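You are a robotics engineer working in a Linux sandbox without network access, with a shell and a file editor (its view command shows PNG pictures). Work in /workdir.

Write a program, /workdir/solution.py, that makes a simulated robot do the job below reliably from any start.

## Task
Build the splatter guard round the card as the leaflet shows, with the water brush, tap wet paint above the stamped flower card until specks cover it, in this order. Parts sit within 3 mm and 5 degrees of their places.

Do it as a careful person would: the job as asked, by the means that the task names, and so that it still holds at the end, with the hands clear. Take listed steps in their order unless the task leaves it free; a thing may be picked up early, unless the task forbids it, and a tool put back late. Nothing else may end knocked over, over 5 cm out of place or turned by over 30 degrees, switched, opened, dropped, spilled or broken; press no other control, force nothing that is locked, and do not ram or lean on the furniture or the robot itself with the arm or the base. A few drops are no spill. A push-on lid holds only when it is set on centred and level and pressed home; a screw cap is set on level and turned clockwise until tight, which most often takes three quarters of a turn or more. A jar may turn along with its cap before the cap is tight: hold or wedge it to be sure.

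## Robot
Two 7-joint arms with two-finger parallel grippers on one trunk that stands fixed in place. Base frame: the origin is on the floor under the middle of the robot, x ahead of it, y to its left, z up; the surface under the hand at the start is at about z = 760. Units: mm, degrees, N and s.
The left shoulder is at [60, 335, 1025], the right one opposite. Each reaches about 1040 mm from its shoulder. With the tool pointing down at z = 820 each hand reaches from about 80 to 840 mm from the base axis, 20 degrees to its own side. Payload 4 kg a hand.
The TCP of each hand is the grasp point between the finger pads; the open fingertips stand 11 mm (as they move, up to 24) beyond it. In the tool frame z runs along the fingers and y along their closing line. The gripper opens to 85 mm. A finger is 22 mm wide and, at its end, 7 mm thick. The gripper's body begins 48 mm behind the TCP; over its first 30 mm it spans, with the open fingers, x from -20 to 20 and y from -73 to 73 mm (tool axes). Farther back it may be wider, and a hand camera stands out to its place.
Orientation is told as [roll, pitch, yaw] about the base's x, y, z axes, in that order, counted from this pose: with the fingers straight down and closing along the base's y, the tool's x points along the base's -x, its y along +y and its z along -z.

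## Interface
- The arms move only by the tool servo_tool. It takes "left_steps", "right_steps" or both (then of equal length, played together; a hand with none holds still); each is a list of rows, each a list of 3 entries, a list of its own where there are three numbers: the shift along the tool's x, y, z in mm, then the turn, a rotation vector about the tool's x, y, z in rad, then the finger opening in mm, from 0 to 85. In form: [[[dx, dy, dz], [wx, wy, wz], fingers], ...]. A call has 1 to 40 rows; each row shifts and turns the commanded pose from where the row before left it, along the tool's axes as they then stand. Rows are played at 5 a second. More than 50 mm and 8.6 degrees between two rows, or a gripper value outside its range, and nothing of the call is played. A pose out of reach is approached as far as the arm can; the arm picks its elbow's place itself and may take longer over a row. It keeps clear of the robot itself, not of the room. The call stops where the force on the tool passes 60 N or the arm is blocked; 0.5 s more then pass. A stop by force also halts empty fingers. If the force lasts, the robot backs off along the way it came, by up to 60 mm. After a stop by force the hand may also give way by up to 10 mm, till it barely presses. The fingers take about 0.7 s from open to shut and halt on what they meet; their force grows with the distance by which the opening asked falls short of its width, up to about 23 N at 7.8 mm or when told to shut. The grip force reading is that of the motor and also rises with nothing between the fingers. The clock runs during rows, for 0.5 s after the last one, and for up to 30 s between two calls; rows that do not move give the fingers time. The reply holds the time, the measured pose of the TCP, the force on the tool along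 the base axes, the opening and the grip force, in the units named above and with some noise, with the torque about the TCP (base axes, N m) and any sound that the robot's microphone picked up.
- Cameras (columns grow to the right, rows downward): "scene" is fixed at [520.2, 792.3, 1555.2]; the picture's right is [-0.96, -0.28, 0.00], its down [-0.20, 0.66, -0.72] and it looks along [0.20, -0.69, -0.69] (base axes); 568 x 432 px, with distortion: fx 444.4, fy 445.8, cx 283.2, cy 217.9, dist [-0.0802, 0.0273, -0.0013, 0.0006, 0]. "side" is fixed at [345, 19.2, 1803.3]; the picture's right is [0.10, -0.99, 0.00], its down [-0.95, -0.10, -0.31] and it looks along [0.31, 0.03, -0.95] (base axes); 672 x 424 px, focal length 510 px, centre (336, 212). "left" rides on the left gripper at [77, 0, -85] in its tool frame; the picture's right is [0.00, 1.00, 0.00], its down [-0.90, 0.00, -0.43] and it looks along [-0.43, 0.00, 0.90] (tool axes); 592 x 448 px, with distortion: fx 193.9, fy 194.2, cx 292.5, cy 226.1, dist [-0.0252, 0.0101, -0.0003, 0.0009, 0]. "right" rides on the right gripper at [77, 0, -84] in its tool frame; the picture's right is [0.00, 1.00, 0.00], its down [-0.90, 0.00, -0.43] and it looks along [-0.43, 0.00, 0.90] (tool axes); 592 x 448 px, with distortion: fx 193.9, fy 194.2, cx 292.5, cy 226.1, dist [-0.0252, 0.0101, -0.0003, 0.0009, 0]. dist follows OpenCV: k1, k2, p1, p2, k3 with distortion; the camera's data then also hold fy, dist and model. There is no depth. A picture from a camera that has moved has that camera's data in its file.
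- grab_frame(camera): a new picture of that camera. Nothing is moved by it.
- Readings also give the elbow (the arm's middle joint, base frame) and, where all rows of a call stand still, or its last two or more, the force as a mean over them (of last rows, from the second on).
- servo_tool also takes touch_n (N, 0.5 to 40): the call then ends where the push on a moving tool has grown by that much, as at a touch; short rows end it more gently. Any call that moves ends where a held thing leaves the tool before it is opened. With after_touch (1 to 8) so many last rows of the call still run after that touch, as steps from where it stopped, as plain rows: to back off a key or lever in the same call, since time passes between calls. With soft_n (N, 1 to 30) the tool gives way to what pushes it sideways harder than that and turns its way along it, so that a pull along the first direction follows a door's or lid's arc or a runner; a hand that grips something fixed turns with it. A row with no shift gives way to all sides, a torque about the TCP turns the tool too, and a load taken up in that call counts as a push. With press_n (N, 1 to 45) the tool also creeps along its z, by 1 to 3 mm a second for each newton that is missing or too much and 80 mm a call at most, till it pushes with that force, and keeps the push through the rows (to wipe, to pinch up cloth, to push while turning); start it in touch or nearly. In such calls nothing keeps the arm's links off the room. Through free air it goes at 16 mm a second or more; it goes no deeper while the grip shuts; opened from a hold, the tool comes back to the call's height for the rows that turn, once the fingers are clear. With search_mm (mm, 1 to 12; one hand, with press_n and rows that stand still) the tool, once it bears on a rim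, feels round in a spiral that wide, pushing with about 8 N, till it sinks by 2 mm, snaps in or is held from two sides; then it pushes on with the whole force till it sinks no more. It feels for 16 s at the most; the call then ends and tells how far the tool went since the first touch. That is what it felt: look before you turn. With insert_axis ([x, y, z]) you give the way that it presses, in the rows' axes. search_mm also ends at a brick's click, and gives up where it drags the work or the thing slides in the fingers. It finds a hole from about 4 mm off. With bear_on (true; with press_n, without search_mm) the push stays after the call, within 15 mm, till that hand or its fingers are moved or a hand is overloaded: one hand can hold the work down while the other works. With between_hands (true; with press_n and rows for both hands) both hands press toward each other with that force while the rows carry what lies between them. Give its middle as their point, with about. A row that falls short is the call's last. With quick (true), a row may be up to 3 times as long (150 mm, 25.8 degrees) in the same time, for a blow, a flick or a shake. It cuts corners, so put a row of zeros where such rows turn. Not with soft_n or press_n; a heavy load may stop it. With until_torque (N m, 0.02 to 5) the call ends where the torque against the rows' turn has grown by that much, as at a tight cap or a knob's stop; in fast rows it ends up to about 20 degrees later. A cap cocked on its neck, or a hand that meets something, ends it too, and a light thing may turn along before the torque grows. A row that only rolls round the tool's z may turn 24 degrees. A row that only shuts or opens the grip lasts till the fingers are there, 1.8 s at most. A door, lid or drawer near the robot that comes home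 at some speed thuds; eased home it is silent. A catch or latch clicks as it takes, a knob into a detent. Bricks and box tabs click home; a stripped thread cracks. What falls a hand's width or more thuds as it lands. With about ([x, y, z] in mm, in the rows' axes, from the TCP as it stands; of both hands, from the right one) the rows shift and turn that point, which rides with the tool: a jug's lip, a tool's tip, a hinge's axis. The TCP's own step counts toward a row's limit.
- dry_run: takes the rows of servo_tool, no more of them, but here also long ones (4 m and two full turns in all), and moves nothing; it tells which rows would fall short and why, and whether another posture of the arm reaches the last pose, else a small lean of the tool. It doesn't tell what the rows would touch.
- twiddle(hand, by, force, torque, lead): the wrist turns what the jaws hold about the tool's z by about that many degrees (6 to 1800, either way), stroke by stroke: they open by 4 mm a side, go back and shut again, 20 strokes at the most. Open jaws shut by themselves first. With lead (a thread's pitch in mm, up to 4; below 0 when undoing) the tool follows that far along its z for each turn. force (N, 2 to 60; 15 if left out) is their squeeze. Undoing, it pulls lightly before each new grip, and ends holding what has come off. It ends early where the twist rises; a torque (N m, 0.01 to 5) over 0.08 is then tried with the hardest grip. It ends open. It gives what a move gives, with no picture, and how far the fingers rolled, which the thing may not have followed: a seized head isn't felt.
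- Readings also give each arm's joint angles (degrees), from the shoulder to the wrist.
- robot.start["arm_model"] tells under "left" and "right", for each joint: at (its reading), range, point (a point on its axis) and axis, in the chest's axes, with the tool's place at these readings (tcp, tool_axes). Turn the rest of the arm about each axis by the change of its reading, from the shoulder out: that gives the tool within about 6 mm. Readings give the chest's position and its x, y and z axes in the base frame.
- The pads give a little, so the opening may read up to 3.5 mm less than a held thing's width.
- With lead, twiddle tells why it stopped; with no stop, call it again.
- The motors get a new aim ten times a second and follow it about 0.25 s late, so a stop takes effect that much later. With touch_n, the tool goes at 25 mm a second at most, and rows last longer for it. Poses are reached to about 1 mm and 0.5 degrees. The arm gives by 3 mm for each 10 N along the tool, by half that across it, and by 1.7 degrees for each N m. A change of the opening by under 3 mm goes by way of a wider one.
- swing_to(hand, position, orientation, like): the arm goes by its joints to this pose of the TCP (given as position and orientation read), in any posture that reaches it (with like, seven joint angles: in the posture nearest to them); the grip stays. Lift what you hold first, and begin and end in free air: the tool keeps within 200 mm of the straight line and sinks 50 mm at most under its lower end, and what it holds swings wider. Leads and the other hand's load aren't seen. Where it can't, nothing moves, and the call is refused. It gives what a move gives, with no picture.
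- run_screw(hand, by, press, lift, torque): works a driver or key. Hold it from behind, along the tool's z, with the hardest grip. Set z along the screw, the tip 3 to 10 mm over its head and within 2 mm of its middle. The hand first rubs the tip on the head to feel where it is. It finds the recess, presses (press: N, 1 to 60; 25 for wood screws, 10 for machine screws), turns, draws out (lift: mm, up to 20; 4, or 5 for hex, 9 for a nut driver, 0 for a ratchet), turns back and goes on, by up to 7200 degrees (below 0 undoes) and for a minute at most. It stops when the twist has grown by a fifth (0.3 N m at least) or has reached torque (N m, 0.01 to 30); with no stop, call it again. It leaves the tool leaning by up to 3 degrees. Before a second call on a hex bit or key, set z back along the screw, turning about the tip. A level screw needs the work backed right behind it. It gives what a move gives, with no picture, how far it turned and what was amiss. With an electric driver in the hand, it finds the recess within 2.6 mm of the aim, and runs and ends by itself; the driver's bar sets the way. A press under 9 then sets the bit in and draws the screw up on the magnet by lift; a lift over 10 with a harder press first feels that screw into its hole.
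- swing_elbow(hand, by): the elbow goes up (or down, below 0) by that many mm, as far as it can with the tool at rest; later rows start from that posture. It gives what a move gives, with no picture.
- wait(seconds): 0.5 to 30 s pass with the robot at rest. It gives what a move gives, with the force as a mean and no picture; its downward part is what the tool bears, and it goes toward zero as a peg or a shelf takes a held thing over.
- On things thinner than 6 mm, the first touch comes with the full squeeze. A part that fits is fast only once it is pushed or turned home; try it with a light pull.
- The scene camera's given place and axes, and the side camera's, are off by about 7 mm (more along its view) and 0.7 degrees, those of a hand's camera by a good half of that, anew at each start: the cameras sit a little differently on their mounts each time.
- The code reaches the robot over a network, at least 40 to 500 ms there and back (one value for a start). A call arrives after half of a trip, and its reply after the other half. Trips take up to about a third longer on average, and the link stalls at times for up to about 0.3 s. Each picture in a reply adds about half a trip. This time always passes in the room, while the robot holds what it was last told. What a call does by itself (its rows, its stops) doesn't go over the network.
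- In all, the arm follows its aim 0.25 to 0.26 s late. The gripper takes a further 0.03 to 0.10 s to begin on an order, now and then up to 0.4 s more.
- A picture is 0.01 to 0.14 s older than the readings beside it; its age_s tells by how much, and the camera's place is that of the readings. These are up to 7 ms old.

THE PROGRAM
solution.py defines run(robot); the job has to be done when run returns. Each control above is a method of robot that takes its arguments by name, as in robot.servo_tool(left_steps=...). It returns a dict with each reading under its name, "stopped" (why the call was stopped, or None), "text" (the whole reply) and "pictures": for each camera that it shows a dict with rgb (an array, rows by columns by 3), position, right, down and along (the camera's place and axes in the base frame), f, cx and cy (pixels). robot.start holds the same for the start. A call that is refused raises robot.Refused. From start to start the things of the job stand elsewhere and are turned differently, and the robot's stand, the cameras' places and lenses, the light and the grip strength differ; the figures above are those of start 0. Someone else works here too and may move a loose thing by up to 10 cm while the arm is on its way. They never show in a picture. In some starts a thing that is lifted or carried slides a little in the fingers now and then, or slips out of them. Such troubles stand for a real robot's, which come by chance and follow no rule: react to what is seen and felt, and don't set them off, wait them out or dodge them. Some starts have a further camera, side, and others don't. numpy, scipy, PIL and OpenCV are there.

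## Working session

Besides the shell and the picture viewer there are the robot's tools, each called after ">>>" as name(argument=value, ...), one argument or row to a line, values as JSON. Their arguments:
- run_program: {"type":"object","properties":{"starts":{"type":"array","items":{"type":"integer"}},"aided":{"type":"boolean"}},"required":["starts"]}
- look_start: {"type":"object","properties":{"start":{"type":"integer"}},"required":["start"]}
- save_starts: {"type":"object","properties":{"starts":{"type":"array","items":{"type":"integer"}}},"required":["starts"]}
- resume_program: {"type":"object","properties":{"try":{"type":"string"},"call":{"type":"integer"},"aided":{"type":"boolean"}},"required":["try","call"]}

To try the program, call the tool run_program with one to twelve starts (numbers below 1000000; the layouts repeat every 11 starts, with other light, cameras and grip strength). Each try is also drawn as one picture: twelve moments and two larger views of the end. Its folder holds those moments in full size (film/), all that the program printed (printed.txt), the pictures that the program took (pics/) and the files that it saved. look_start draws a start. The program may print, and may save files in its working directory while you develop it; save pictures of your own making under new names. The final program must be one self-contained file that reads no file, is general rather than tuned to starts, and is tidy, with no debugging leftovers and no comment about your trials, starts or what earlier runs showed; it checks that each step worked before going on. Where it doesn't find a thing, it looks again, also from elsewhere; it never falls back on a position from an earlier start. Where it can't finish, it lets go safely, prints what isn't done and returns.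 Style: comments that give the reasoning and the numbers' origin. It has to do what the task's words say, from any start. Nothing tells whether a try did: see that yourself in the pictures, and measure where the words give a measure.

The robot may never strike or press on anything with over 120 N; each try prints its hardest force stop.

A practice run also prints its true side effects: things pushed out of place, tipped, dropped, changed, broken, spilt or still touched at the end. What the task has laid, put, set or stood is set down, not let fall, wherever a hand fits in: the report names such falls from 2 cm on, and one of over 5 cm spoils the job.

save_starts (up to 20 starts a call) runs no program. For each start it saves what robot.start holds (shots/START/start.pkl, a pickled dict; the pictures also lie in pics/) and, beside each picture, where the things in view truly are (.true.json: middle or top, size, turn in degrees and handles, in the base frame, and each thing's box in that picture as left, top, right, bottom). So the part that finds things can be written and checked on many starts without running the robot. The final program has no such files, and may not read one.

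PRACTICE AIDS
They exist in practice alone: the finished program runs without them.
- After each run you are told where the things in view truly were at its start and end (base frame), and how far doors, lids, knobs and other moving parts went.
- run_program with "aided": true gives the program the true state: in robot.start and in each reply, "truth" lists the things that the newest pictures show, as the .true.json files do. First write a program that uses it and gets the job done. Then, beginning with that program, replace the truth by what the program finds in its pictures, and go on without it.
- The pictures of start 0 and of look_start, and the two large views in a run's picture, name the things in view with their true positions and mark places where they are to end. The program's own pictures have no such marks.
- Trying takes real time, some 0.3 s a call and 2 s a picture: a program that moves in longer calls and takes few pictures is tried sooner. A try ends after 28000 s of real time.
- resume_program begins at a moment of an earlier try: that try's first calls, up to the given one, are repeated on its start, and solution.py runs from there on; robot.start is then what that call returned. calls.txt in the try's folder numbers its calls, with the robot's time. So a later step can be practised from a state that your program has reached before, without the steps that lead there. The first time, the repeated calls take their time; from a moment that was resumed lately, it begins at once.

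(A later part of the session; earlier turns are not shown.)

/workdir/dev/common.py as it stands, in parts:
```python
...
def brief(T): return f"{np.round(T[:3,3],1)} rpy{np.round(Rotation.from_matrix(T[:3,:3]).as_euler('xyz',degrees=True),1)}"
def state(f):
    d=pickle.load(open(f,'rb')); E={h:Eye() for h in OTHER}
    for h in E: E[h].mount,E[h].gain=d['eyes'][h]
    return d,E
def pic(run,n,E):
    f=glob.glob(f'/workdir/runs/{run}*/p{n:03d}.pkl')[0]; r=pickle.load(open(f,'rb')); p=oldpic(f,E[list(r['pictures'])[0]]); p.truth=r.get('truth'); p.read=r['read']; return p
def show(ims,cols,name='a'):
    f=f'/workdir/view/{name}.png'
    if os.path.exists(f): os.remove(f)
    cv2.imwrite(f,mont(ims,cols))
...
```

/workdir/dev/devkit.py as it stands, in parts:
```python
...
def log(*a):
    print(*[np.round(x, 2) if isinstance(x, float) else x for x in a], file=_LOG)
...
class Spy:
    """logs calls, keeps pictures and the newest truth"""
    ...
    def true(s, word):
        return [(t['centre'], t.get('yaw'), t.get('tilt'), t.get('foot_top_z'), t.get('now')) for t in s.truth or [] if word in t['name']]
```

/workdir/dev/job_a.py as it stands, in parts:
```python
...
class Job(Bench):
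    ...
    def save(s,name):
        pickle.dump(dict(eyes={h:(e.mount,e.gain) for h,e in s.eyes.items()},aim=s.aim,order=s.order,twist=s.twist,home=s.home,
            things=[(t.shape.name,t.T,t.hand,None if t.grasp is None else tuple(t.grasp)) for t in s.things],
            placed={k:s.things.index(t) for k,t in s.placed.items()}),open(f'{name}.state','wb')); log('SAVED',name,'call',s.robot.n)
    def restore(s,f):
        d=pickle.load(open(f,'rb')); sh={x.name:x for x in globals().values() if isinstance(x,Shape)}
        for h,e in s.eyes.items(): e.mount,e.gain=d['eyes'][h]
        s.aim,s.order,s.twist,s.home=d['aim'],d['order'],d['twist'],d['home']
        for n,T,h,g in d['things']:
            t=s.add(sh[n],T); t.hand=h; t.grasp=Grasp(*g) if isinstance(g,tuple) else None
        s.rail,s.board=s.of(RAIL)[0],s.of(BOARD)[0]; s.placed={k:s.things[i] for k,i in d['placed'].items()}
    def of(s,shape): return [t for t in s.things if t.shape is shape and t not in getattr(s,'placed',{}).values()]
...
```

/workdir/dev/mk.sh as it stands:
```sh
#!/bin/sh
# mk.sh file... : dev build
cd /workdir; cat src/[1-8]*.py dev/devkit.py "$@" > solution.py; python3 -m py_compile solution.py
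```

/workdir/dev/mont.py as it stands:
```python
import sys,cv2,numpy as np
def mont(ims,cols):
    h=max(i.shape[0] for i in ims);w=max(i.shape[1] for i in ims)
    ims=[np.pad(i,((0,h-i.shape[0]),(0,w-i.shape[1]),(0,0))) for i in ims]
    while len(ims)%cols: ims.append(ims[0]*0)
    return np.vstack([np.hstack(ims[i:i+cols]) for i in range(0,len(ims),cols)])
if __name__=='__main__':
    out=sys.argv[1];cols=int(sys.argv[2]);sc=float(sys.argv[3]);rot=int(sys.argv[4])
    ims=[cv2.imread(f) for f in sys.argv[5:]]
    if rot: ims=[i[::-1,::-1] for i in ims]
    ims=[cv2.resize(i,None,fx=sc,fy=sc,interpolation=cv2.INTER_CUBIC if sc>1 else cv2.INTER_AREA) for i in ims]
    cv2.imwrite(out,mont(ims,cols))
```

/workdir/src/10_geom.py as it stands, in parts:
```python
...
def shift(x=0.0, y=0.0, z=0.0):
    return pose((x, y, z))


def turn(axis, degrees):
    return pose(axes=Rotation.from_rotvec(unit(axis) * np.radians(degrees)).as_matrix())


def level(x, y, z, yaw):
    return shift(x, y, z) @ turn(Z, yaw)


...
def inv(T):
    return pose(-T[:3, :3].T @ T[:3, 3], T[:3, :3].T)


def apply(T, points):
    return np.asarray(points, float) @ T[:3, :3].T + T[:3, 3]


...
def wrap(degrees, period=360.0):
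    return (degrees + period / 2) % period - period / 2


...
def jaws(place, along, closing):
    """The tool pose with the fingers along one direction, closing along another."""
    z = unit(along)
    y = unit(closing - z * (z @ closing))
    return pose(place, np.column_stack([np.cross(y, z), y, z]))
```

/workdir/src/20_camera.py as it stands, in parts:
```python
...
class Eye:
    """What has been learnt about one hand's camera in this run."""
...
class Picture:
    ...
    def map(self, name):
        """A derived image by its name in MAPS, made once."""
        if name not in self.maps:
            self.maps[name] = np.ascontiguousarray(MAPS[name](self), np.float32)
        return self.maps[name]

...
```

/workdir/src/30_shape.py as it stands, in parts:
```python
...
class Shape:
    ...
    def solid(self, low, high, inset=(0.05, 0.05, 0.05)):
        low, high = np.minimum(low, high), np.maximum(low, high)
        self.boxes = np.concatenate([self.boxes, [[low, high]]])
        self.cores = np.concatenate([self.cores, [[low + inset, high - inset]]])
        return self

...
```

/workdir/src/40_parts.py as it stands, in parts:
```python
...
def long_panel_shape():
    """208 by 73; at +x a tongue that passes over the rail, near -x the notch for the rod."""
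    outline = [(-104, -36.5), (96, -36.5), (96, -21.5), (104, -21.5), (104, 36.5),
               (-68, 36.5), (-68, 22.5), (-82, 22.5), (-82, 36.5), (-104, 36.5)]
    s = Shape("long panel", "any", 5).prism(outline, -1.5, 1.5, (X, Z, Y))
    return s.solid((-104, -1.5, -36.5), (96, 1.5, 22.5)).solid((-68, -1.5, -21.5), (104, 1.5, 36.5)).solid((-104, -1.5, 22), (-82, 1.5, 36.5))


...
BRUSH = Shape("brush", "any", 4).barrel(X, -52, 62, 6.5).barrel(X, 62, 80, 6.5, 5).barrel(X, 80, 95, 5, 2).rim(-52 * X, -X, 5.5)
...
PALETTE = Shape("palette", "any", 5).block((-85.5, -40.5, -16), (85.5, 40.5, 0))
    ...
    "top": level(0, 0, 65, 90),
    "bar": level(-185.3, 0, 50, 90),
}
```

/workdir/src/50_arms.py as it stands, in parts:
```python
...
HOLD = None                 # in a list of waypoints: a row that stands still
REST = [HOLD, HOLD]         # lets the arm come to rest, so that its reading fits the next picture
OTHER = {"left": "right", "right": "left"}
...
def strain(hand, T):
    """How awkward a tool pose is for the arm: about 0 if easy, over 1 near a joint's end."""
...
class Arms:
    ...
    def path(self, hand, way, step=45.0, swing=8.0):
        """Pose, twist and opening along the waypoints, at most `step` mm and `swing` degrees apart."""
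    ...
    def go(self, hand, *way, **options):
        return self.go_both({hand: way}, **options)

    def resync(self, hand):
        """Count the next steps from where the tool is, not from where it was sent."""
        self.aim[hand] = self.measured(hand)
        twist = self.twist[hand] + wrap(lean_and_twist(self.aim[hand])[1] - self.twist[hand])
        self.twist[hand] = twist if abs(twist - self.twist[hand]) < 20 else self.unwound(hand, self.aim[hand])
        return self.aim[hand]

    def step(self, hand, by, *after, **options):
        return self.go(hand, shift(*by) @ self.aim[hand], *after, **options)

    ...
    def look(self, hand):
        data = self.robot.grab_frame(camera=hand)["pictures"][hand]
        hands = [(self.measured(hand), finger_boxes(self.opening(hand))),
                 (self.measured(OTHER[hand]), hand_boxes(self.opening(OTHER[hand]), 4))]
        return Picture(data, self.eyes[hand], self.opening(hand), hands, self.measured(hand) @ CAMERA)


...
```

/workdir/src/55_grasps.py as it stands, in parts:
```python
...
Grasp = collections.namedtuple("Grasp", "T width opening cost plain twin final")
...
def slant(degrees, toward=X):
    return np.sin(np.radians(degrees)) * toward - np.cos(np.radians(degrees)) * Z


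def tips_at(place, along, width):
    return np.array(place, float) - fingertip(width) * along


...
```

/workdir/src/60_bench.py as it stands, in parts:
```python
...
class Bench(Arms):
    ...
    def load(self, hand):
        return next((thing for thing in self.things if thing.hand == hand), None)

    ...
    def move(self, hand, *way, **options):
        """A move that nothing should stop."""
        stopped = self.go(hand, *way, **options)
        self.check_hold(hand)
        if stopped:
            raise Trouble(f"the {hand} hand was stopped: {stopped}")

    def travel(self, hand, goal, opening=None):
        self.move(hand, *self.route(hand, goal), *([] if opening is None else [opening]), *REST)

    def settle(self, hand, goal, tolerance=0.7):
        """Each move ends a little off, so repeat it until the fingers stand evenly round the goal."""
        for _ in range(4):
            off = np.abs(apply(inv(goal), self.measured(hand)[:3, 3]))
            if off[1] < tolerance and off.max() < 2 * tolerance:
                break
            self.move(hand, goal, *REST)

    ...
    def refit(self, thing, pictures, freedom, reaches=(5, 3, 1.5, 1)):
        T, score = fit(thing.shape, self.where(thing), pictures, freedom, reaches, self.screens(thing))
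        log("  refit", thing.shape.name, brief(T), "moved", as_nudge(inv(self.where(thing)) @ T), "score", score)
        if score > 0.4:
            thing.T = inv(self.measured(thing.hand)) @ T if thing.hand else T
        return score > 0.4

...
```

View /workdir/start0/pics/000_side.png

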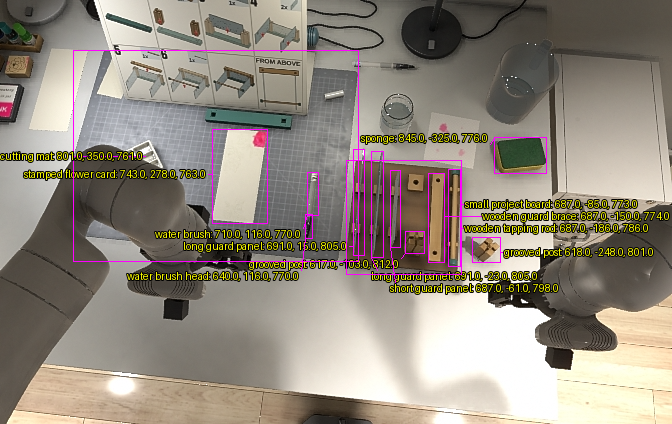

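```bash
cd /workdir; ls runs/021_start0 runs/021_start0/film runs/021_start0/pics; tail -30 runs/021_start0/calls.txt | cut -c1-200; cat shots/0/*side*.true.json 2>/dev/null | head -c 200; ls shots/0 shots/0/pics; python3 - <<'E'
import json,glob
for f in glob.glob('/workdir/shots/0/pics/*side*.true.json'):
    d=json.load(open(f))
    print(type(d))
    for t in (d if isinstance(d,list) else d.get('things',d)): print(t)
E
```

```text
runs/021_start0:
calls.txt
film
film.png
h.state
i.state
j.state
log.txt
p002.pkl
p004.pkl
p013.pkl
p018.pkl
p020.pkl
p022.pkl
p024.pkl
pics
printed.txt
solution.py

runs/021_start0/film:
00_234s.png
01_247s.png
02_247s.png
03_260s.png
04_274s.png
05_274s.png
06_290s.png
07_290s.png
08_306s.png
09_326s.png
10_326s.png
11_327s.png

runs/021_start0/pics:
204_left.json
204_left.png
206_left.json
206_left.png
216_left.json
216_left.png
222_left.json
222_left.png
224_left.json
224_left.png
226_left.json
226_left.png
229_left.json
229_left.png
156 273.2 s servo_tool
157 273.3 s grab_frame
158 274.4 s servo_tool
159 276.8 s servo_tool
160 278.8 s servo_tool
161 281.6 s servo_tool
162 281.7 s grab_frame
163 287.6 s servo_tool
164 287.7 s grab_frame
165 290.0 s servo_tool
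166 291.2 s servo_tool
167 292.4 s servo_tool
168 293.6 s servo_tool
169 294.8 s servo_tool
170 296.2 s servo_tool
171 297.6 s servo_tool
172 301.9 s servo_tool
173 302.0 s grab_frame
174 303.6 s servo_tool
175 306.1 s servo_tool
176 307.3 s servo_tool
177 310.3 s servo_tool
178 310.4 s grab_frame
179 315.7 s servo_tool
180 315.8 s grab_frame
181 319.9 s servo_tool
182 320.0 s grab_frame
183 325.8 s servo_tool
184 325.9 s grab_frame
185 326.7 s servo_tool
shots/0:
pics
start.pkl

shots/0/pics:
000_left.json
000_left.png
000_left.true.json
000_right.json
000_right.png
000_right.true.json
000_scene.json
000_scene.png
000_scene.true.json
000_side.json
000_side.png
000_side.true.json
<class 'dict'>
{'name': 'grooved post', 'centre': [617.0, -103.0, 812.0], 'size': [28.0, 28.0, 83.0], 'yaw': -90.0, 'tilt': 0, 'foot_top_z': [771.0, 854.0], 'box': [405, 231, 424, 253]}
{'name': 'long guard panel', 'centre': [691.0, 15.0, 805.0], 'size': [208.0, 3.0, 73.0], 'yaw': 0.0, 'tilt': 0, 'foot_top_z': [769.0, 842.0], 'box': [353, 149, 364, 255]}
{'name': 'grooved post', 'centre': [618.0, -248.0, 801.0], 'size': [28.0, 28.0, 83.0], 'yaw': -38.0, 'tilt': 0, 'foot_top_z': [760.0, 843.0], 'box': [472, 237, 500, 262]}
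{'name': 'long guard panel', 'centre': [691.0, -23.0, 805.0], 'size': [208.0, 3.0, 73.0], 'yaw': 0.0, 'tilt': 0, 'foot_top_z': [769.0, 842.0], 'box': [371, 151, 383, 257]}
{'name': 'short guard panel', 'centre': [687.0, -61.0, 798.0], 'size': [149.0, 3.0, 59.0], 'yaw': 0.0, 'tilt': 0, 'foot_top_z': [769.0, 828.0], 'box': [390, 170, 400, 247]}
{'name': 'wooden guard brace', 'centre': [687.0, -150.0, 774.0], 'size': [194.0, 24.0, 10.0], 'yaw': 0.0, 'tilt': 0, 'foot_top_z': [769.0, 779.0], 'box': [428, 173, 444, 262]}
{'name': 'wooden tapping rod', 'centre': [687.0, -186.0, 786.0], 'size': [18.0, 18.0, 208.0], 'yaw': -90.0, 'tilt': 90, 'foot_top_z': [776.0, 796.0], 'box': [448, 169, 460, 266]}
{'name': 'water brush', 'centre': [710.0, 116.0, 770.0], 'size': [13.0, 13.0, 103.0], 'yaw': 90.0, 'tilt': 90, 'foot_top_z': [762.0, 777.0], 'box': [307, 172, 318, 215]}
{'name': 'stamped flower card', 'centre': [743.0, 278.0, 763.0], 'corners': [[852.0, 235.0, 763.0], [851.0, 323.0, 763.0], [635.0, 322.0, 763.0], [636.0, 233.0, 763.0]], 'top_z': 763.0, 'own_corners': [[635.0, 322.0, 763.0], [636.0, 233.0, 763.0], [852.0, 235.0, 763.0], [851.0, 323.0, 763.0]], 'lies_open': 1.0, 'box': [212, 129, 267, 223]}
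{'name': 'water brush head', 'centre': [640.0, 116.0, 770.0], 'size': [13.0, 13.0, 50.0], 'yaw': 90.0, 'tilt': 90, 'foot_top_z': [763.0, 776.0], 'box': [305, 214, 312, 238]}
{'name': 'small project board', 'centre': [687.0, -85.0, 773.0], 'size': [230.0, 230.0, 27.0], 'yaw': -90.0, 'tilt': 0, 'foot_top_z': [760.0, 787.0], 'box': [346, 160, 461, 274]}
{'name': 'cutting mat', 'centre': [801.0, 350.0, 761.0], 'size': [610.0, 457.0, 3.0], 'yaw': -90.0, 'tilt': 0, 'foot_top_z': [760.0, 763.0], 'box': [73, 50, 358, 261]}
{'name': 'sponge', 'centre': [845.0, -325.0, 776.0], 'corners': [[884.0, -363.0, 763.0], [865.0, -275.0, 763.0], [806.0, -288.0, 763.0], [825.0, -375.0, 789.0]], 'top_z': 792.0, 'box': [494, 137, 546, 173]}
```

```bash
cd /workdir; cat > /tmp/v.py <<'E'
exec(open('/workdir/dev/common.py').read())
d,E=state('runs/021_start0/j.state')
ims=[np.clip(pic('021',n,E).map('balanced'),0,255).astype(np.uint8)[...,::-1] for n in (18,20,22,24)]
show(ims,2)
E
python3 /tmp/v.py; cat runs/021_start0/printed.txt | cut -c1-600 | tail -20
```

```text
(no output)
```

View /workdir/view/a.png

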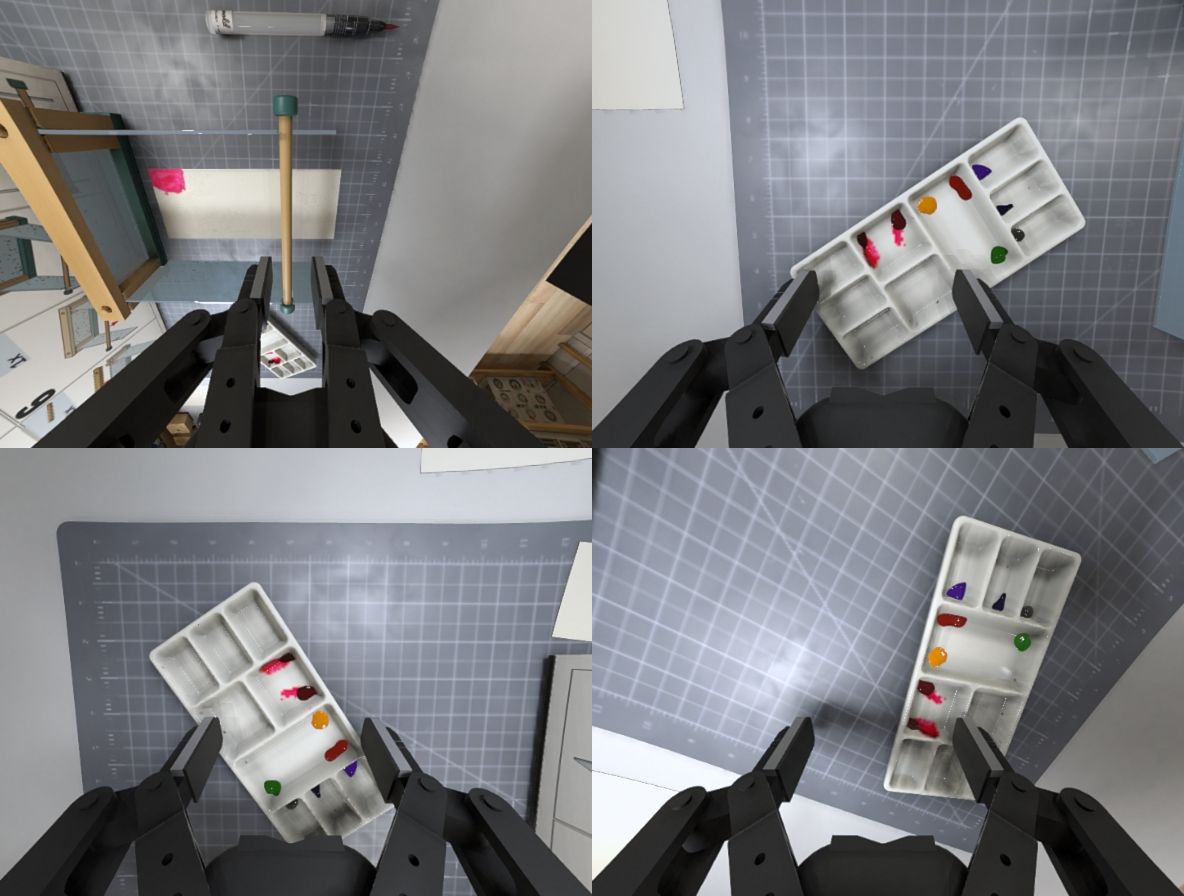

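```bash
cd /workdir; python3 - <<'E'
import re
p='src/40_parts.py'; s=open(p).read()
s=s.replace("(-68, 36.5), (-68, 22.5), (-82, 22.5), (-82, 36.5), (-104, 36.5)]","(-64.2, 36.5), (-64.2, 18), (-75.2, 18), (-75.2, 36.5), (-104, 36.5)]")
s=s.replace("s.solid((-104, -1.5, -36.5), (96, 1.5, 22.5)).solid((-68, -1.5, -21.5), (104, 1.5, 36.5)).solid((-104, -1.5, 22), (-82, 1.5, 36.5))","s.solid((-104, -1.5, -36.5), (96, 1.5, 18)).solid((-64, -1.5, -21.5), (104, 1.5, 36.5)).solid((-104, -1.5, 17), (-75, 1.5, 36.5))")
s=s.replace('level(-185.3, 0, 50, 90)','level(-180, 0, 45.5, 90)')
open(p,'w').write(s)
E
cat > dev/main_a.py <<'E'
def tr(j,w='brush'): log('   T',[{k:v for k,v in t.items() if k not in('box','size')} for t in j.robot.truth if w in t['name']])
def run(robot):
    j=Job(Spy(robot)); j.restore('/workdir/runs/021_start0/i.state'); j.resync('left')
    t=j.of(BRUSH)[0]; log(brief(t.T))
    P=jaws(tips_at((-15,0,-5),slant(0),13),slant(0),Y)
    P=min([P,P@turn(Z,180)],key=lambda P:-(P[:3,0]@X))   # camera on the tuft side
    log(strain('left',t.T@P),strain('left',t.T@P@turn(Z,180)))
    g=Grasp(P,13,35,0,P,np.eye(4),True)
    j.travel('left',t.T@P@shift(z=-55),35); j.refit(t,[j.look('left')],(3,3,.3,.2,.2,3)); tr(j)
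    T=t.T@P; j.move('left',T,*REST,step=12); j.settle('left',T); j.save('a')
    j.move('left',10,10,*REST); j.look('left'); tr(j)
    t.T=inv(P); t.hand='left'; t.grasp=g
    j.step('left',(0,0,60),*REST,step=12); j.save('b'); j.look('left'); tr(j)
    j.move('left',0,0,*REST); j.look('left'); tr(j)
    j.last=j.robot.wait(seconds=3); j.look('left'); tr(j); log(j.last['text'])
    j.go('left',HOLD); j.save('c')
E
dev/mk.sh dev/job_a.py dev/main_a.py
```

```text
(no output)
```

>>> resume_program(
  try="021_start0",
  call=177,
  aided=true,
)

```text
start 0: the program ran to its end; ended at 329 s after 13 calls; force stops 0; side effects: none; picture: runs/022_start0/film.png
truly, at the start (base frame, mm): grooved post middle [617.0, -103.0, 812.0], turned -90.0 degrees; long guard panel middle [691.0, 15.0, 805.0], turned 0.0 degrees; grooved post middle [618.0, -248.0, 801.0], turned -38.0 degrees; long guard panel middle [691.0, -23.0, 805.0], turned 0.0 degrees; short guard panel middle [687.0, -61.0, 798.0], turned 0.0 degrees; wooden guard brace middle [687.0, -150.0, 774.0], turned 0.0 degrees; wooden tapping rod middle [687.0, -186.0, 786.0], turned -90.0 degrees; water brush middle [710.0, 116.0, 770.0], turned 90.0 degrees; stamped flower card middle [743.0, 278.0, 763.0], its own corners [[635.0, 322.0, 763.0], [636.0, 233.0, 763.0], [852.0, 235.0, 763.0], [851.0, 323.0, 763.0]], 100% lying open; water brush head middle [640.0, 116.0, 770.0], turned 90.0 degrees; small project board middle [687.0, -85.0, 773.0], turned -90.0 degrees; cutting mat middle [801.0, 350.0, 761.0], turned -90.0 degrees; sponge middle [845.0, -325.0, 776.0]
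truly, at the end (base frame, mm): grooved post middle [876.0, 359.0, 808.0], turned 0.0 degrees; long guard panel middle [763.0, 359.0, 799.0], turned 0.0 degrees; grooved post middle [877.0, 198.0, 808.0], turned 0.0 degrees; long guard panel middle [765.0, 197.0, 799.0], turned 1.0 degrees; short guard panel middle [876.0, 278.0, 806.0], turned -90.0 degrees; wooden guard brace middle [876.0, 278.0, 842.0], turned -90.0 degrees; wooden tapping rod middle [695.0, 278.0, 823.0], turned -179.0 degrees; water brush middle [710.0, 117.0, 830.0], turned 90.0 degrees; stamped flower card middle [743.0, 278.0, 763.0], its own corners [[635.0, 321.0, 763.0], [636.0, 233.0, 763.0], [852.0, 235.0, 763.0], [851.0, 323.0, 763.0]], 100% lying open; water brush head middle [640.0, 117.0, 830.0], turned 90.0 degrees; water brush tuft middle [608.0, 117.0, 830.0], turned to 0.0 degrees (shut 0.0, open 65.0); small project board middle [687.0, -84.0, 773.0], turned -90.0 degrees; green guard rail middle [876.0, 279.0, 770.0], turned -90.0 degrees; brush cover middle [956.0, 94.0, 771.0], turned 20.0 degrees; rinse jar middle [900.0, -50.0, 801.0], turned -90.0 degrees; cutting mat middle [801.0, 350.0, 761.0], turned -90.0 degrees
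truly, parts that move: water brush tuft turns from 0 (shut) to 65 (open) degrees: 0 at the start, 0 to 0.1 on the way, 0 at the end
```

```bash
cd /workdir; cut -c1-420 runs/022_start0/log.txt; cat > /tmp/v.py <<'E'
exec(open('/workdir/dev/common.py').read())
d,E=state('runs/022_start0/c.state')
ns=[int(os.path.basename(f)[1:4]) for f in sorted(glob.glob('runs/022_start0/p*.pkl'))]
ims=[np.clip(pic('022',n,E).map('balanced'),0,255).astype(np.uint8)[...,::-1][:,150:450] for n in ns]
show(ims,5)
E
python3 /tmp/v.py
```

```text
[709.8 116.  769.6] rpy[   0.     0.1 -179.8]
0.67 0.66
#1 t314.9  L18 [724.0, 114.3, 841.8] F[0.2, -1.0, 0.6] w34.9 q[22, 67, 17, 31, -15, 83, 167]   
#2 pic left 
  refit brush [709.6 115.5 769.6] rpy[  0.    0.1 179.9] moved [ 0.22  0.56 -0.04  0.   -0.   -0.29] score 0.9
   T [{'name': 'water brush', 'centre': [710.0, 116.0, 770.0], 'yaw': 90.0, 'tilt': 90, 'foot_top_z': [762.0, 777.0]}, {'name': 'water brush head', 'centre': [640.0, 116.0, 770.0], 'yaw': 90.0, 'tilt': 90, 'foot_top_z': [763.0, 776.0]}, {'name': 'water brush tuft', 'centre': [609.0, 116.0, 770.0], 'moves': 'turns', 'axis': [0.0, -0.1, -0.99], 'pivot': [615.0, 116.0, 770.0], 'now': 0.0, 'shut_open': [0.0, 65.0]}, {'na
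#3 t317.1  L7 [725.3, 113.9, 786.9] F[0.2, 0.0, 0.5] w34.3   
#4 t318.3  L3 [725.0, 114.9, 788.3] F[0.3, -0.5, 0.0] w34.9   
SAVED a call 4
#5 t320.1  L4 [725.0, 114.9, 788.2] F[0.6, -0.4, -0.5] w13.2   
#6 pic left 
   T [{'name': 'water brush', 'centre': [710.0, 115.0, 770.0], 'yaw': 90.0, 'tilt': 90, 'foot_top_z': [762.0, 777.0]}, {'name': 'water brush head', 'centre': [640.0, 115.0, 770.0], 'yaw': 90.0, 'tilt': 90, 'foot_top_z': [763.0, 777.0]}, {'name': 'water brush tuft', 'centre': [609.0, 115.0, 770.0], 'moves': 'turns', 'axis': [0.0, -0.1, -0.99], 'pivot': [615.0, 115.0, 770.0], 'now': 0.1, 'shut_open': [0.0, 65.0]}, {'na
#7 t322.5  L8 [724.7, 116.5, 847.8] F[0.7, 1.0, -0.2] w13.2 q[21, 66, 15, 30, -14, 84, 167]   
SAVED b call 7
#8 pic left 
   T [{'name': 'water brush', 'centre': [710.0, 117.0, 830.0], 'yaw': 90.0, 'tilt': 90, 'foot_top_z': [822.0, 837.0]}, {'name': 'water brush head', 'centre': [640.0, 117.0, 830.0], 'yaw': 90.0, 'tilt': 90, 'foot_top_z': [823.0, 837.0]}, {'name': 'water brush tuft', 'centre': [608.0, 116.0, 830.0], 'moves': 'turns', 'axis': [0.0, -0.1, -0.99], 'pivot': [615.0, 116.0, 830.0], 'now': 0.1, 'shut_open': [0.0, 65.0]}, {'na
#9 t324.2  L4 [724.8, 116.4, 847.8] F[-0.3, 1.2, -0.1] w13.2   
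#10 pic left 
   T [{'name': 'water brush', 'centre': [710.0, 117.0, 830.0], 'yaw': 90.0, 'tilt': 90, 'foot_top_z': [822.0, 837.0]}, {'name': 'water brush head', 'centre': [640.0, 117.0, 830.0], 'yaw': 90.0, 'tilt': 90, 'foot_top_z': [823.0, 837.0]}, {'name': 'water brush tuft', 'centre': [608.0, 117.0, 830.0], 'moves': 'turns', 'axis': [0.0, -0.1, -0.99], 'pivot': [615.0, 117.0, 830.0], 'now': 0.1, 'shut_open': [0.0, 65.0]}, {'na
#11 t327.9 wait L0 [724.8, 116.4, 847.8] F[-0.7, -0.9, 0.3] w13.2 {'seconds': 3}  
#12 pic left 
   T [{'name': 'water brush', 'centre': [710.0, 117.0, 830.0], 'yaw': 90.0, 'tilt': 90, 'foot_top_z': [822.0, 837.0]}, {'name': 'water brush head', 'centre': [640.0, 117.0, 830.0], 'yaw': 90.0, 'tilt': 90, 'foot_top_z': [823.0, 837.0]}, {'name': 'water brush tuft', 'centre': [608.0, 117.0, 830.0], 'moves': 'turns', 'axis': [0.0, -0.1, -0.99], 'pivot': [615.0, 117.0, 830.0], 'now': 0.0, 'shut_open': [0.0, 65.0]}, {'na
t: 327.9
left_position: [724.8, 116.4, 847.8]
left_orientation: [0.1, 0.0, -0.2]
left_force: [-0.7, -0.9, 0.3]
left_mean force: [-0.03, 0.0, -0.1]
left_torque: [0.0, -0.04, 0.05]
left_gripper_width: 13.2
left_finger_force: 20.5
left_joint angles: [21.2, 66.5, 15.3, 30.2, -14.0, 84.2, 166.6]
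left_elbow: [420.1, 194.3, 1191.4]
right_position: [477.7, -430.7, 999.6]
right_orientation: [-0.4, 10.1, 179.2]
right_force: [-0.1, 0.5, -0.8]
right_mean force: [0.04, 0.11, -0.08]
right_torque: [-0.03, -0.02, 0.01]
right_gripper_width: 40.2
right_finger_force: 0.1
right_joint angles: [-36.0, 14.4, -25.0, 101.4, 4.4, 55.7, 9.2]
right_elbow: [138.8, -395.7, 1432.3]
chest position: [0.1, 0.0, 1024.7]
chest axes: [[1.0, 0.0, 0.0], [0.0, 1.0, 0.0], [0.0, 0.0, 1.0]]
#13 t328.9  L1 [724.8, 116.4, 847.8] F[0.4, -0.4, -0.4] w13.2   
SAVED c call 13
```

View /workdir/view/a.png

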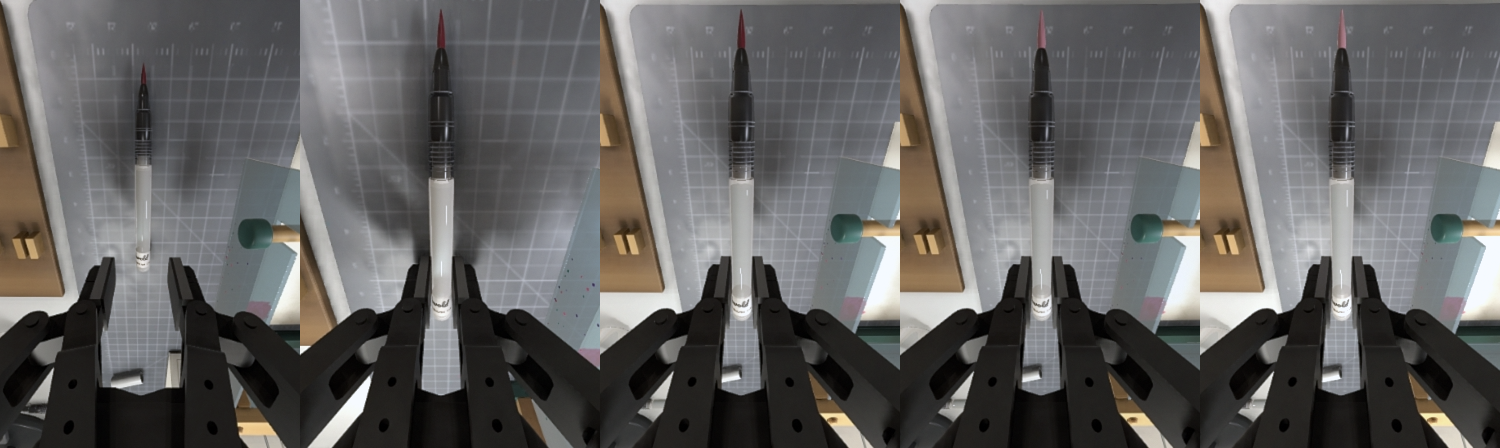

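```bash
cd /workdir; cat > dev/br.py <<'E'
def tr(j,w='tuft'): log('   T',[{k:v for k,v in t.items() if k not in('box','size','moves','shut_open')} for t in j.robot.truth if w in t['name']])
def tip(t,p,h,a,at=107): return shift(*p)@turn(Z,h)@turn(Y,a)@shift(-at)@inv(t.T)
E
cat > dev/main_a.py <<'E'
def run(robot):
    j=Job(Spy(robot)); j.restore('/workdir/runs/022_start0/c.state'); j.resync('left')
    t=j.of(BRUSH)[0]; pal=j.of(PALETTE)[0]
    j.move('left',10,10)
    p=apply(pal.T,[-24,20,0]); p[2]=766
    h=min(range(-180,180,15),key=lambda h:strain('left',tip(t,p,h,50))+abs(wrap(h-j.twist['left']))/500); log(h,j.twist)
    j.travel('left',tip(t,p+40*Z,h,50)); j.look('left'); tr(j); tr(j,'palette'); j.go('left',HOLD); j.save('a')
    for dz in (8,3,0,-3):
        j.move('left',tip(t,p+dz*Z,h,50),*REST,step=5); j.look('left'); tr(j)
    j.last=j.robot.wait(seconds=1); j.look('left'); tr(j)
    j.move('left',tip(t,p+40*Z,h,50),*REST,step=10); j.look('left'); tr(j)
    j.go('left',HOLD); j.save('b')
E
dev/mk.sh dev/job_a.py dev/br.py dev/main_a.py
cat > dev/pics.py <<'E'
exec(open('/workdir/dev/common.py').read())
# pics.py run cols x0 x1 y0 y1 zoom [numbers]
run=sys.argv[1]; cols,x0,x1,y0,y1=map(int,sys.argv[2:7]); k=float(sys.argv[7])
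R=glob.glob(f'/workdir/runs/{run}*')[0]
st=sorted(glob.glob(R+'/*.state')); E=state(st[-1])[1] if st else {h:Eye() for h in OTHER}
ns=list(map(int,sys.argv[8:])) or [int(os.path.basename(f)[1:-4]) for f in sorted(glob.glob(R+'/p*.pkl'))]
ims=[]
for n in ns:
    im=cv2.resize(np.clip(pic(run,n,E).map('balanced'),0,255).astype(np.uint8)[...,::-1][y0:y1,x0:x1],None,fx=k,fy=k,interpolation=cv2.INTER_CUBIC)
    cv2.putText(im,str(n),(3,14),0,.5,(0,255,255),1); ims.append(im)
show(ims,cols)
E
```

```text
(no output)
```

>>> resume_program(
  try="022_start0",
  call=190,
  aided=true,
)

```text
start 0: the program ran to its end; ended at 347 s after 17 calls; force stops 0; side effects: none; picture: runs/023_start0/film.png
truly, at the start (base frame, mm): grooved post middle [617.0, -103.0, 812.0], turned -90.0 degrees; long guard panel middle [691.0, 15.0, 805.0], turned 0.0 degrees; grooved post middle [618.0, -248.0, 801.0], turned -38.0 degrees; long guard panel middle [691.0, -23.0, 805.0], turned 0.0 degrees; short guard panel middle [687.0, -61.0, 798.0], turned 0.0 degrees; wooden guard brace middle [687.0, -150.0, 774.0], turned 0.0 degrees; wooden tapping rod middle [687.0, -186.0, 786.0], turned -90.0 degrees; water brush middle [710.0, 116.0, 770.0], turned 90.0 degrees; stamped flower card middle [743.0, 278.0, 763.0], its own corners [[635.0, 322.0, 763.0], [636.0, 233.0, 763.0], [852.0, 235.0, 763.0], [851.0, 323.0, 763.0]], 100% lying open; water brush head middle [640.0, 116.0, 770.0], turned 90.0 degrees; small project board middle [687.0, -85.0, 773.0], turned -90.0 degrees; cutting mat middle [801.0, 350.0, 761.0], turned -90.0 degrees; sponge middle [845.0, -325.0, 776.0]
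truly, at the end (base frame, mm): grooved post middle [876.0, 359.0, 808.0], turned 0.0 degrees; long guard panel middle [763.0, 359.0, 799.0], turned 0.0 degrees; grooved post middle [877.0, 198.0, 808.0], turned 0.0 degrees; long guard panel middle [765.0, 197.0, 799.0], turned 1.0 degrees; short guard panel middle [876.0, 278.0, 806.0], turned -90.0 degrees; wooden guard brace middle [876.0, 278.0, 842.0], turned -90.0 degrees; wooden tapping rod middle [695.0, 278.0, 823.0], turned -179.0 degrees; water brush middle [740.0, 633.0, 888.0], turned 160.0 degrees; stamped flower card middle [743.0, 278.0, 763.0], its own corners [[635.0, 321.0, 763.0], [636.0, 233.0, 763.0], [852.0, 235.0, 763.0], [851.0, 323.0, 763.0]], 100% lying open; water brush head middle [728.0, 589.0, 835.0], turned 160.0 degrees; water brush tuft middle [723.0, 570.0, 811.0], turned to -0.1 degrees (shut 0.0, open 65.0); porcelain palette middle [720.0, 535.0, 771.0], turned -55.0 degrees; blank card middle [915.0, 735.0, 760.0], its own corners [[806.0, 775.0, 760.0], [809.0, 687.0, 760.0], [1025.0, 694.0, 760.0], [1022.0, 783.0, 760.0]], 100% lying open; paper offcut middle [956.0, 605.0, 763.0], its own corners [[910.0, 642.0, 763.0], [902.0, 582.0, 763.0], [1001.0, 569.0, 763.0], [1009.0, 628.0, 763.0]], 100% lying open; pink ink pad lid middle [862.0, 845.0, 774.0], turned -87.0 degrees; pink ink pad middle [862.0, 845.0, 767.0], turned -87.0 degrees
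truly, parts that move: water brush tuft turns from 0 (shut) to 65 (open) degrees: 0 at the start, -5 to 0 on the way, -0.1 at the end
```

```bash
cd /workdir; cut -c1-300 runs/023_start0/log.txt; python3 dev/pics.py 023 4 200 400 0 200 1.7
```

```text
#1 t330.4  L2 [724.7, 116.6, 847.9] F[-0.9, -0.5, -0.9] w13.2   
-105 {'left': np.float64(-180.19999999999996), 'right': np.float64(-0.7887098848235752)}
#2 t335.0  L19 [734.5, 629.0, 914.5] F[-0.5, -0.5, -0.1] w13.2 q[17, 64, 55, 66, -2, 41, 112]   
#3 pic left 
   T [{'name': 'water brush tuft', 'centre': [719.0, 571.0, 814.0], 'axis': [0.3, 0.71, -0.64], 'pivot': [720.0, 574.0, 818.0], 'now': 0.0}]
   T [{'name': 'porcelain palette', 'centre': [720.0, 535.0, 771.0], 'yaw': -55.0, 'tilt': 0, 'foot_top_z': [763.0, 779.0]}]
#4 t336.0  L1 [734.4, 629.0, 914.7] F[1.0, -0.3, -0.7] w13.2   
SAVED a call 4
#5 t338.4  L9 [739.0, 627.7, 880.3] F[0.3, -0.1, 0.0] w13.2 q[16, 67, 55, 66, -3, 39, 110]   
#6 pic left 
   T [{'name': 'water brush tuft', 'centre': [724.0, 569.0, 779.0], 'axis': [0.3, 0.71, -0.64], 'pivot': [725.0, 573.0, 784.0], 'now': 0.0}]
#7 t339.9  L4 [738.9, 627.2, 873.9] F[-0.2, 1.0, -0.6] w13.2   
#8 pic left 
   T [{'name': 'water brush tuft', 'centre': [724.0, 568.0, 773.0], 'axis': [0.3, 0.69, -0.66], 'pivot': [725.0, 572.0, 778.0], 'now': -0.5}]
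#9 t341.3  L3 [738.8, 628.0, 871.0] F[-0.3, 0.3, -1.0] w13.2   
#10 pic left 
   T [{'name': 'water brush tuft', 'centre': [723.0, 568.0, 772.0], 'axis': [0.22, 0.43, -0.87], 'pivot': [725.0, 573.0, 775.0], 'now': -3.1}]
#11 t342.6  L3 [739.0, 628.1, 869.0] F[1.1, 0.2, -0.1] w13.2   
#12 pic left 
   T [{'name': 'water brush tuft', 'centre': [722.0, 567.0, 771.0], 'axis': [0.17, 0.29, -0.94], 'pivot': [724.0, 573.0, 773.0], 'now': -5.0}]
#13 t344.3 wait L0 [739.0, 628.1, 869.1] F[0.1, -1.2, -0.2] w13.2 {'seconds': 1}  
#14 pic left 
   T [{'name': 'water brush tuft', 'centre': [722.0, 567.0, 771.0], 'axis': [0.17, 0.3, -0.94], 'pivot': [724.0, 573.0, 773.0], 'now': -4.4}]
#15 t346.5  L7 [739.2, 628.7, 911.5] F[0.8, -0.4, -1.2] w13.2   
#16 pic left 
   T [{'name': 'water brush tuft', 'centre': [723.0, 570.0, 811.0], 'axis': [0.3, 0.71, -0.64], 'pivot': [724.0, 574.0, 815.0], 'now': -0.1}]
#17 t347.4  L1 [739.2, 628.8, 911.3] F[0.5, -0.6, 0.0] w13.2   
SAVED b call 17
```

View /workdir/view/a.png

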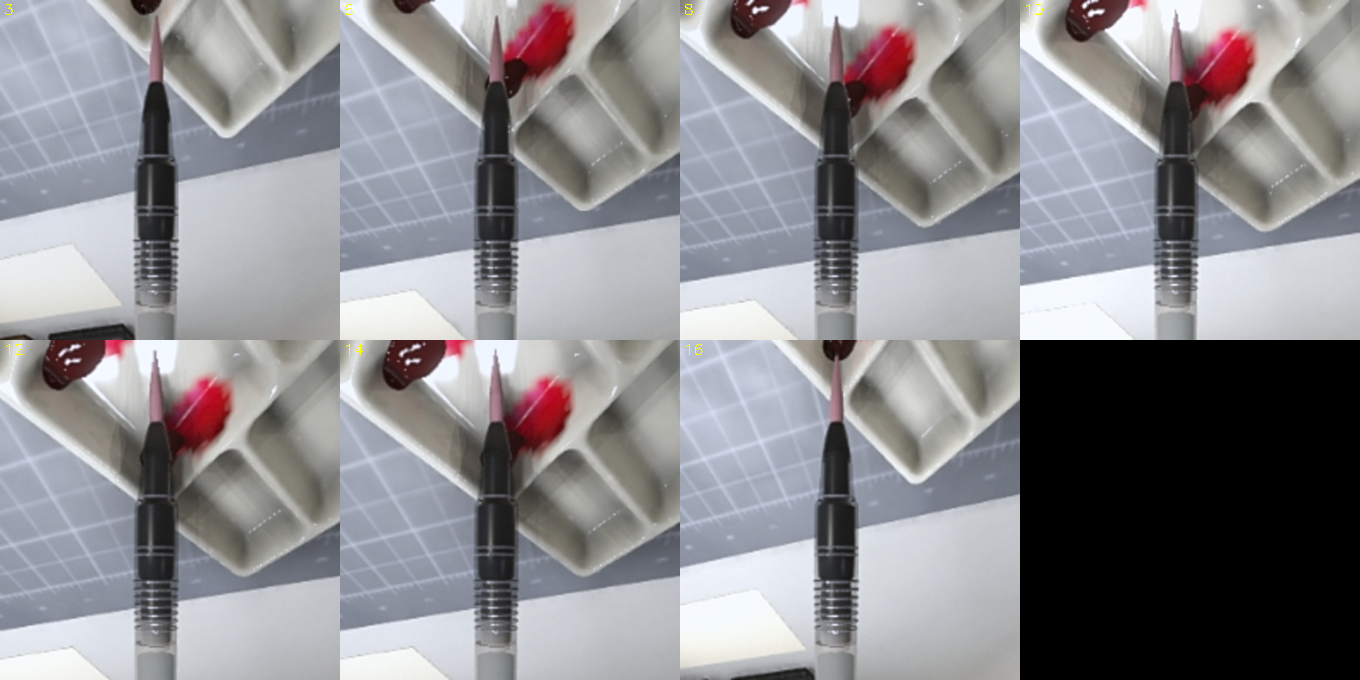

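```bash
cd /workdir; cat > dev/main_a.py <<'E'
def run(robot):
    j=Job(Spy(robot)); j.restore('/workdir/runs/023_start0/b.state'); j.resync('left')
    t=j.of(BRUSH)[0]; pal=j.of(PALETTE)[0]; h=-105
    def at(x,y,z): 
        p=apply(pal.T,[x,y,0]); p[2]=z; return tip(t,p,h,50)
    def see(w): j.look('left'); log(w); tr(j)
    j.move('left',at(-24,20,766),*[at(-24,20+d,766) for d in (-4,4)*4],*REST,step=8); see('rub floor')
    j.move('left',at(-15,18,766),*REST,*REST,step=8); see('on smear')
    j.move('left',*[at(-15,20+d,766) for d in (-3,3)*2],*REST,step=8); see('rub smear')
    j.move('left',*[at(-15,20+d,766) for d in (-3,3)*4],*REST,step=8); see('rub smear')
    j.move('left',at(-11,28,769),*REST,*REST,step=8); see('on dab')
    j.move('left',*[at(-11+d,28,769) for d in (-3,3)*4],*REST,step=8); see('rub dab')
    j.move('left',at(-20,20,810),*REST,step=10); see('up')
    j.go('left',HOLD); j.save('b')
E
dev/mk.sh dev/job_a.py dev/br.py dev/main_a.py
```

```text
(no output)
```

>>> resume_program(
  try="023_start0",
  call=207,
  aided=true,
)

```text
start 0: the program ran to its end; ended at 365 s after 15 calls; force stops 0; side effects: none; picture: runs/024_start0/film.png
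truly, at the start (base frame, mm): grooved post middle [617.0, -103.0, 812.0], turned -90.0 degrees; long guard panel middle [691.0, 15.0, 805.0], turned 0.0 degrees; grooved post middle [618.0, -248.0, 801.0], turned -38.0 degrees; long guard panel middle [691.0, -23.0, 805.0], turned 0.0 degrees; short guard panel middle [687.0, -61.0, 798.0], turned 0.0 degrees; wooden guard brace middle [687.0, -150.0, 774.0], turned 0.0 degrees; wooden tapping rod middle [687.0, -186.0, 786.0], turned -90.0 degrees; water brush middle [710.0, 116.0, 770.0], turned 90.0 degrees; stamped flower card middle [743.0, 278.0, 763.0], its own corners [[635.0, 322.0, 763.0], [636.0, 233.0, 763.0], [852.0, 235.0, 763.0], [851.0, 323.0, 763.0]], 100% lying open; water brush head middle [640.0, 116.0, 770.0], turned 90.0 degrees; small project board middle [687.0, -85.0, 773.0], turned -90.0 degrees; cutting mat middle [801.0, 350.0, 761.0], turned -90.0 degrees; sponge middle [845.0, -325.0, 776.0]
truly, at the end (base frame, mm): grooved post middle [876.0, 359.0, 808.0], turned 0.0 degrees; long guard panel middle [763.0, 359.0, 799.0], turned 0.0 degrees; grooved post middle [877.0, 198.0, 808.0], turned 0.0 degrees; long guard panel middle [765.0, 197.0, 799.0], turned 1.0 degrees; short guard panel middle [876.0, 278.0, 806.0], turned -90.0 degrees; wooden guard brace middle [876.0, 278.0, 842.0], turned -90.0 degrees; wooden tapping rod middle [695.0, 278.0, 823.0], turned -179.0 degrees; water brush middle [743.0, 628.0, 892.0], turned 160.0 degrees; stamped flower card middle [743.0, 278.0, 763.0], its own corners [[635.0, 321.0, 763.0], [636.0, 233.0, 763.0], [852.0, 235.0, 763.0], [851.0, 323.0, 763.0]], 100% lying open; water brush head middle [731.0, 584.0, 839.0], turned 160.0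 degrees; water brush tuft middle [726.0, 565.0, 815.0], turned to -0.1 degrees (shut 0.0, open 65.0); porcelain palette middle [720.0, 535.0, 771.0], turned -55.0 degrees; blank card middle [915.0, 735.0, 760.0], its own corners [[806.0, 775.0, 760.0], [809.0, 687.0, 760.0], [1025.0, 694.0, 760.0], [1022.0, 783.0, 760.0]], 100% lying open; paper offcut middle [956.0, 605.0, 763.0], its own corners [[910.0, 642.0, 763.0], [902.0, 582.0, 763.0], [1001.0, 569.0, 763.0], [1009.0, 628.0, 763.0]], 100% lying open; pink ink pad lid middle [862.0, 845.0, 774.0], turned -87.0 degrees; pink ink pad middle [862.0, 845.0, 767.0], turned -87.0 degrees
truly, parts that move: water brush tuft turns from 0 (shut) to 65 (open) degrees: 0 at the start, -5 to 0.2 on the way, -0.1 at the end
```

```bash
cd /workdir; cut -c1-300 runs/024_start0/log.txt | grep -v pic; python3 dev/pics.py 024 4 200 400 0 160 1.5
```

```text
#1 t351.0  L15 [741.9, 630.3, 872.7] F[0.2, -1.0, 0.5] w13.2 q[16, 68, 54, 65, -2, 39, 109]   
rub floor
   T [{'name': 'water brush tuft', 'centre': [727.0, 571.0, 773.0], 'axis': [0.27, 0.6, -0.75], 'pivot': [728.0, 576.0, 777.0], 'now': -0.8}]
#3 t353.0  L6 [743.0, 618.6, 872.6] F[-0.6, 0.2, -0.1] w13.2   
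on smear
   T [{'name': 'water brush tuft', 'centre': [728.0, 559.0, 773.0], 'axis': [0.27, 0.59, -0.76], 'pivot': [729.0, 564.0, 777.0], 'now': -0.7}]
#5 t355.0  L6 [747.0, 622.1, 870.9] F[0.3, -0.2, -0.2] w13.2   
rub smear
   T [{'name': 'water brush tuft', 'centre': [731.0, 562.0, 772.0], 'axis': [0.22, 0.43, -0.87], 'pivot': [733.0, 567.0, 775.0], 'now': -0.1}]
#7 t357.7  L10 [746.4, 621.8, 871.4] F[0.6, -0.6, -0.4] w13.2 q[16, 68, 54, 64, -3, 40, 109]   
rub smear
   T [{'name': 'water brush tuft', 'centre': [731.0, 562.0, 772.0], 'axis': [0.24, 0.48, -0.84], 'pivot': [732.0, 567.0, 775.0], 'now': -0.5}]
#9 t359.5  L5 [752.9, 621.5, 874.7] F[-0.5, -0.2, -0.4] w13.2   
on dab
   T [{'name': 'water brush tuft', 'centre': [737.0, 563.0, 774.0], 'axis': [0.3, 0.7, -0.64], 'pivot': [738.0, 567.0, 779.0], 'now': 0.2}]
#11 t362.2  L10 [754.8, 619.4, 875.3] F[0.2, 0.7, 0.1] w13.2 q[15, 68, 54, 61, -2, 43, 109]   
rub dab
   T [{'name': 'water brush tuft', 'centre': [739.0, 560.0, 775.0], 'axis': [0.3, 0.71, -0.64], 'pivot': [740.0, 564.0, 779.0], 'now': -0.2}]
#13 t364.4  L7 [742.4, 623.7, 915.7] F[0.2, -0.3, -0.4] w13.2   
up
   T [{'name': 'water brush tuft', 'centre': [726.0, 565.0, 815.0], 'axis': [0.3, 0.71, -0.64], 'pivot': [727.0, 568.0, 820.0], 'now': -0.1}]
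#15 t365.3  L1 [742.3, 623.7, 915.5] F[0.3, -0.2, 0.3] w13.2   
SAVED b call 15
```

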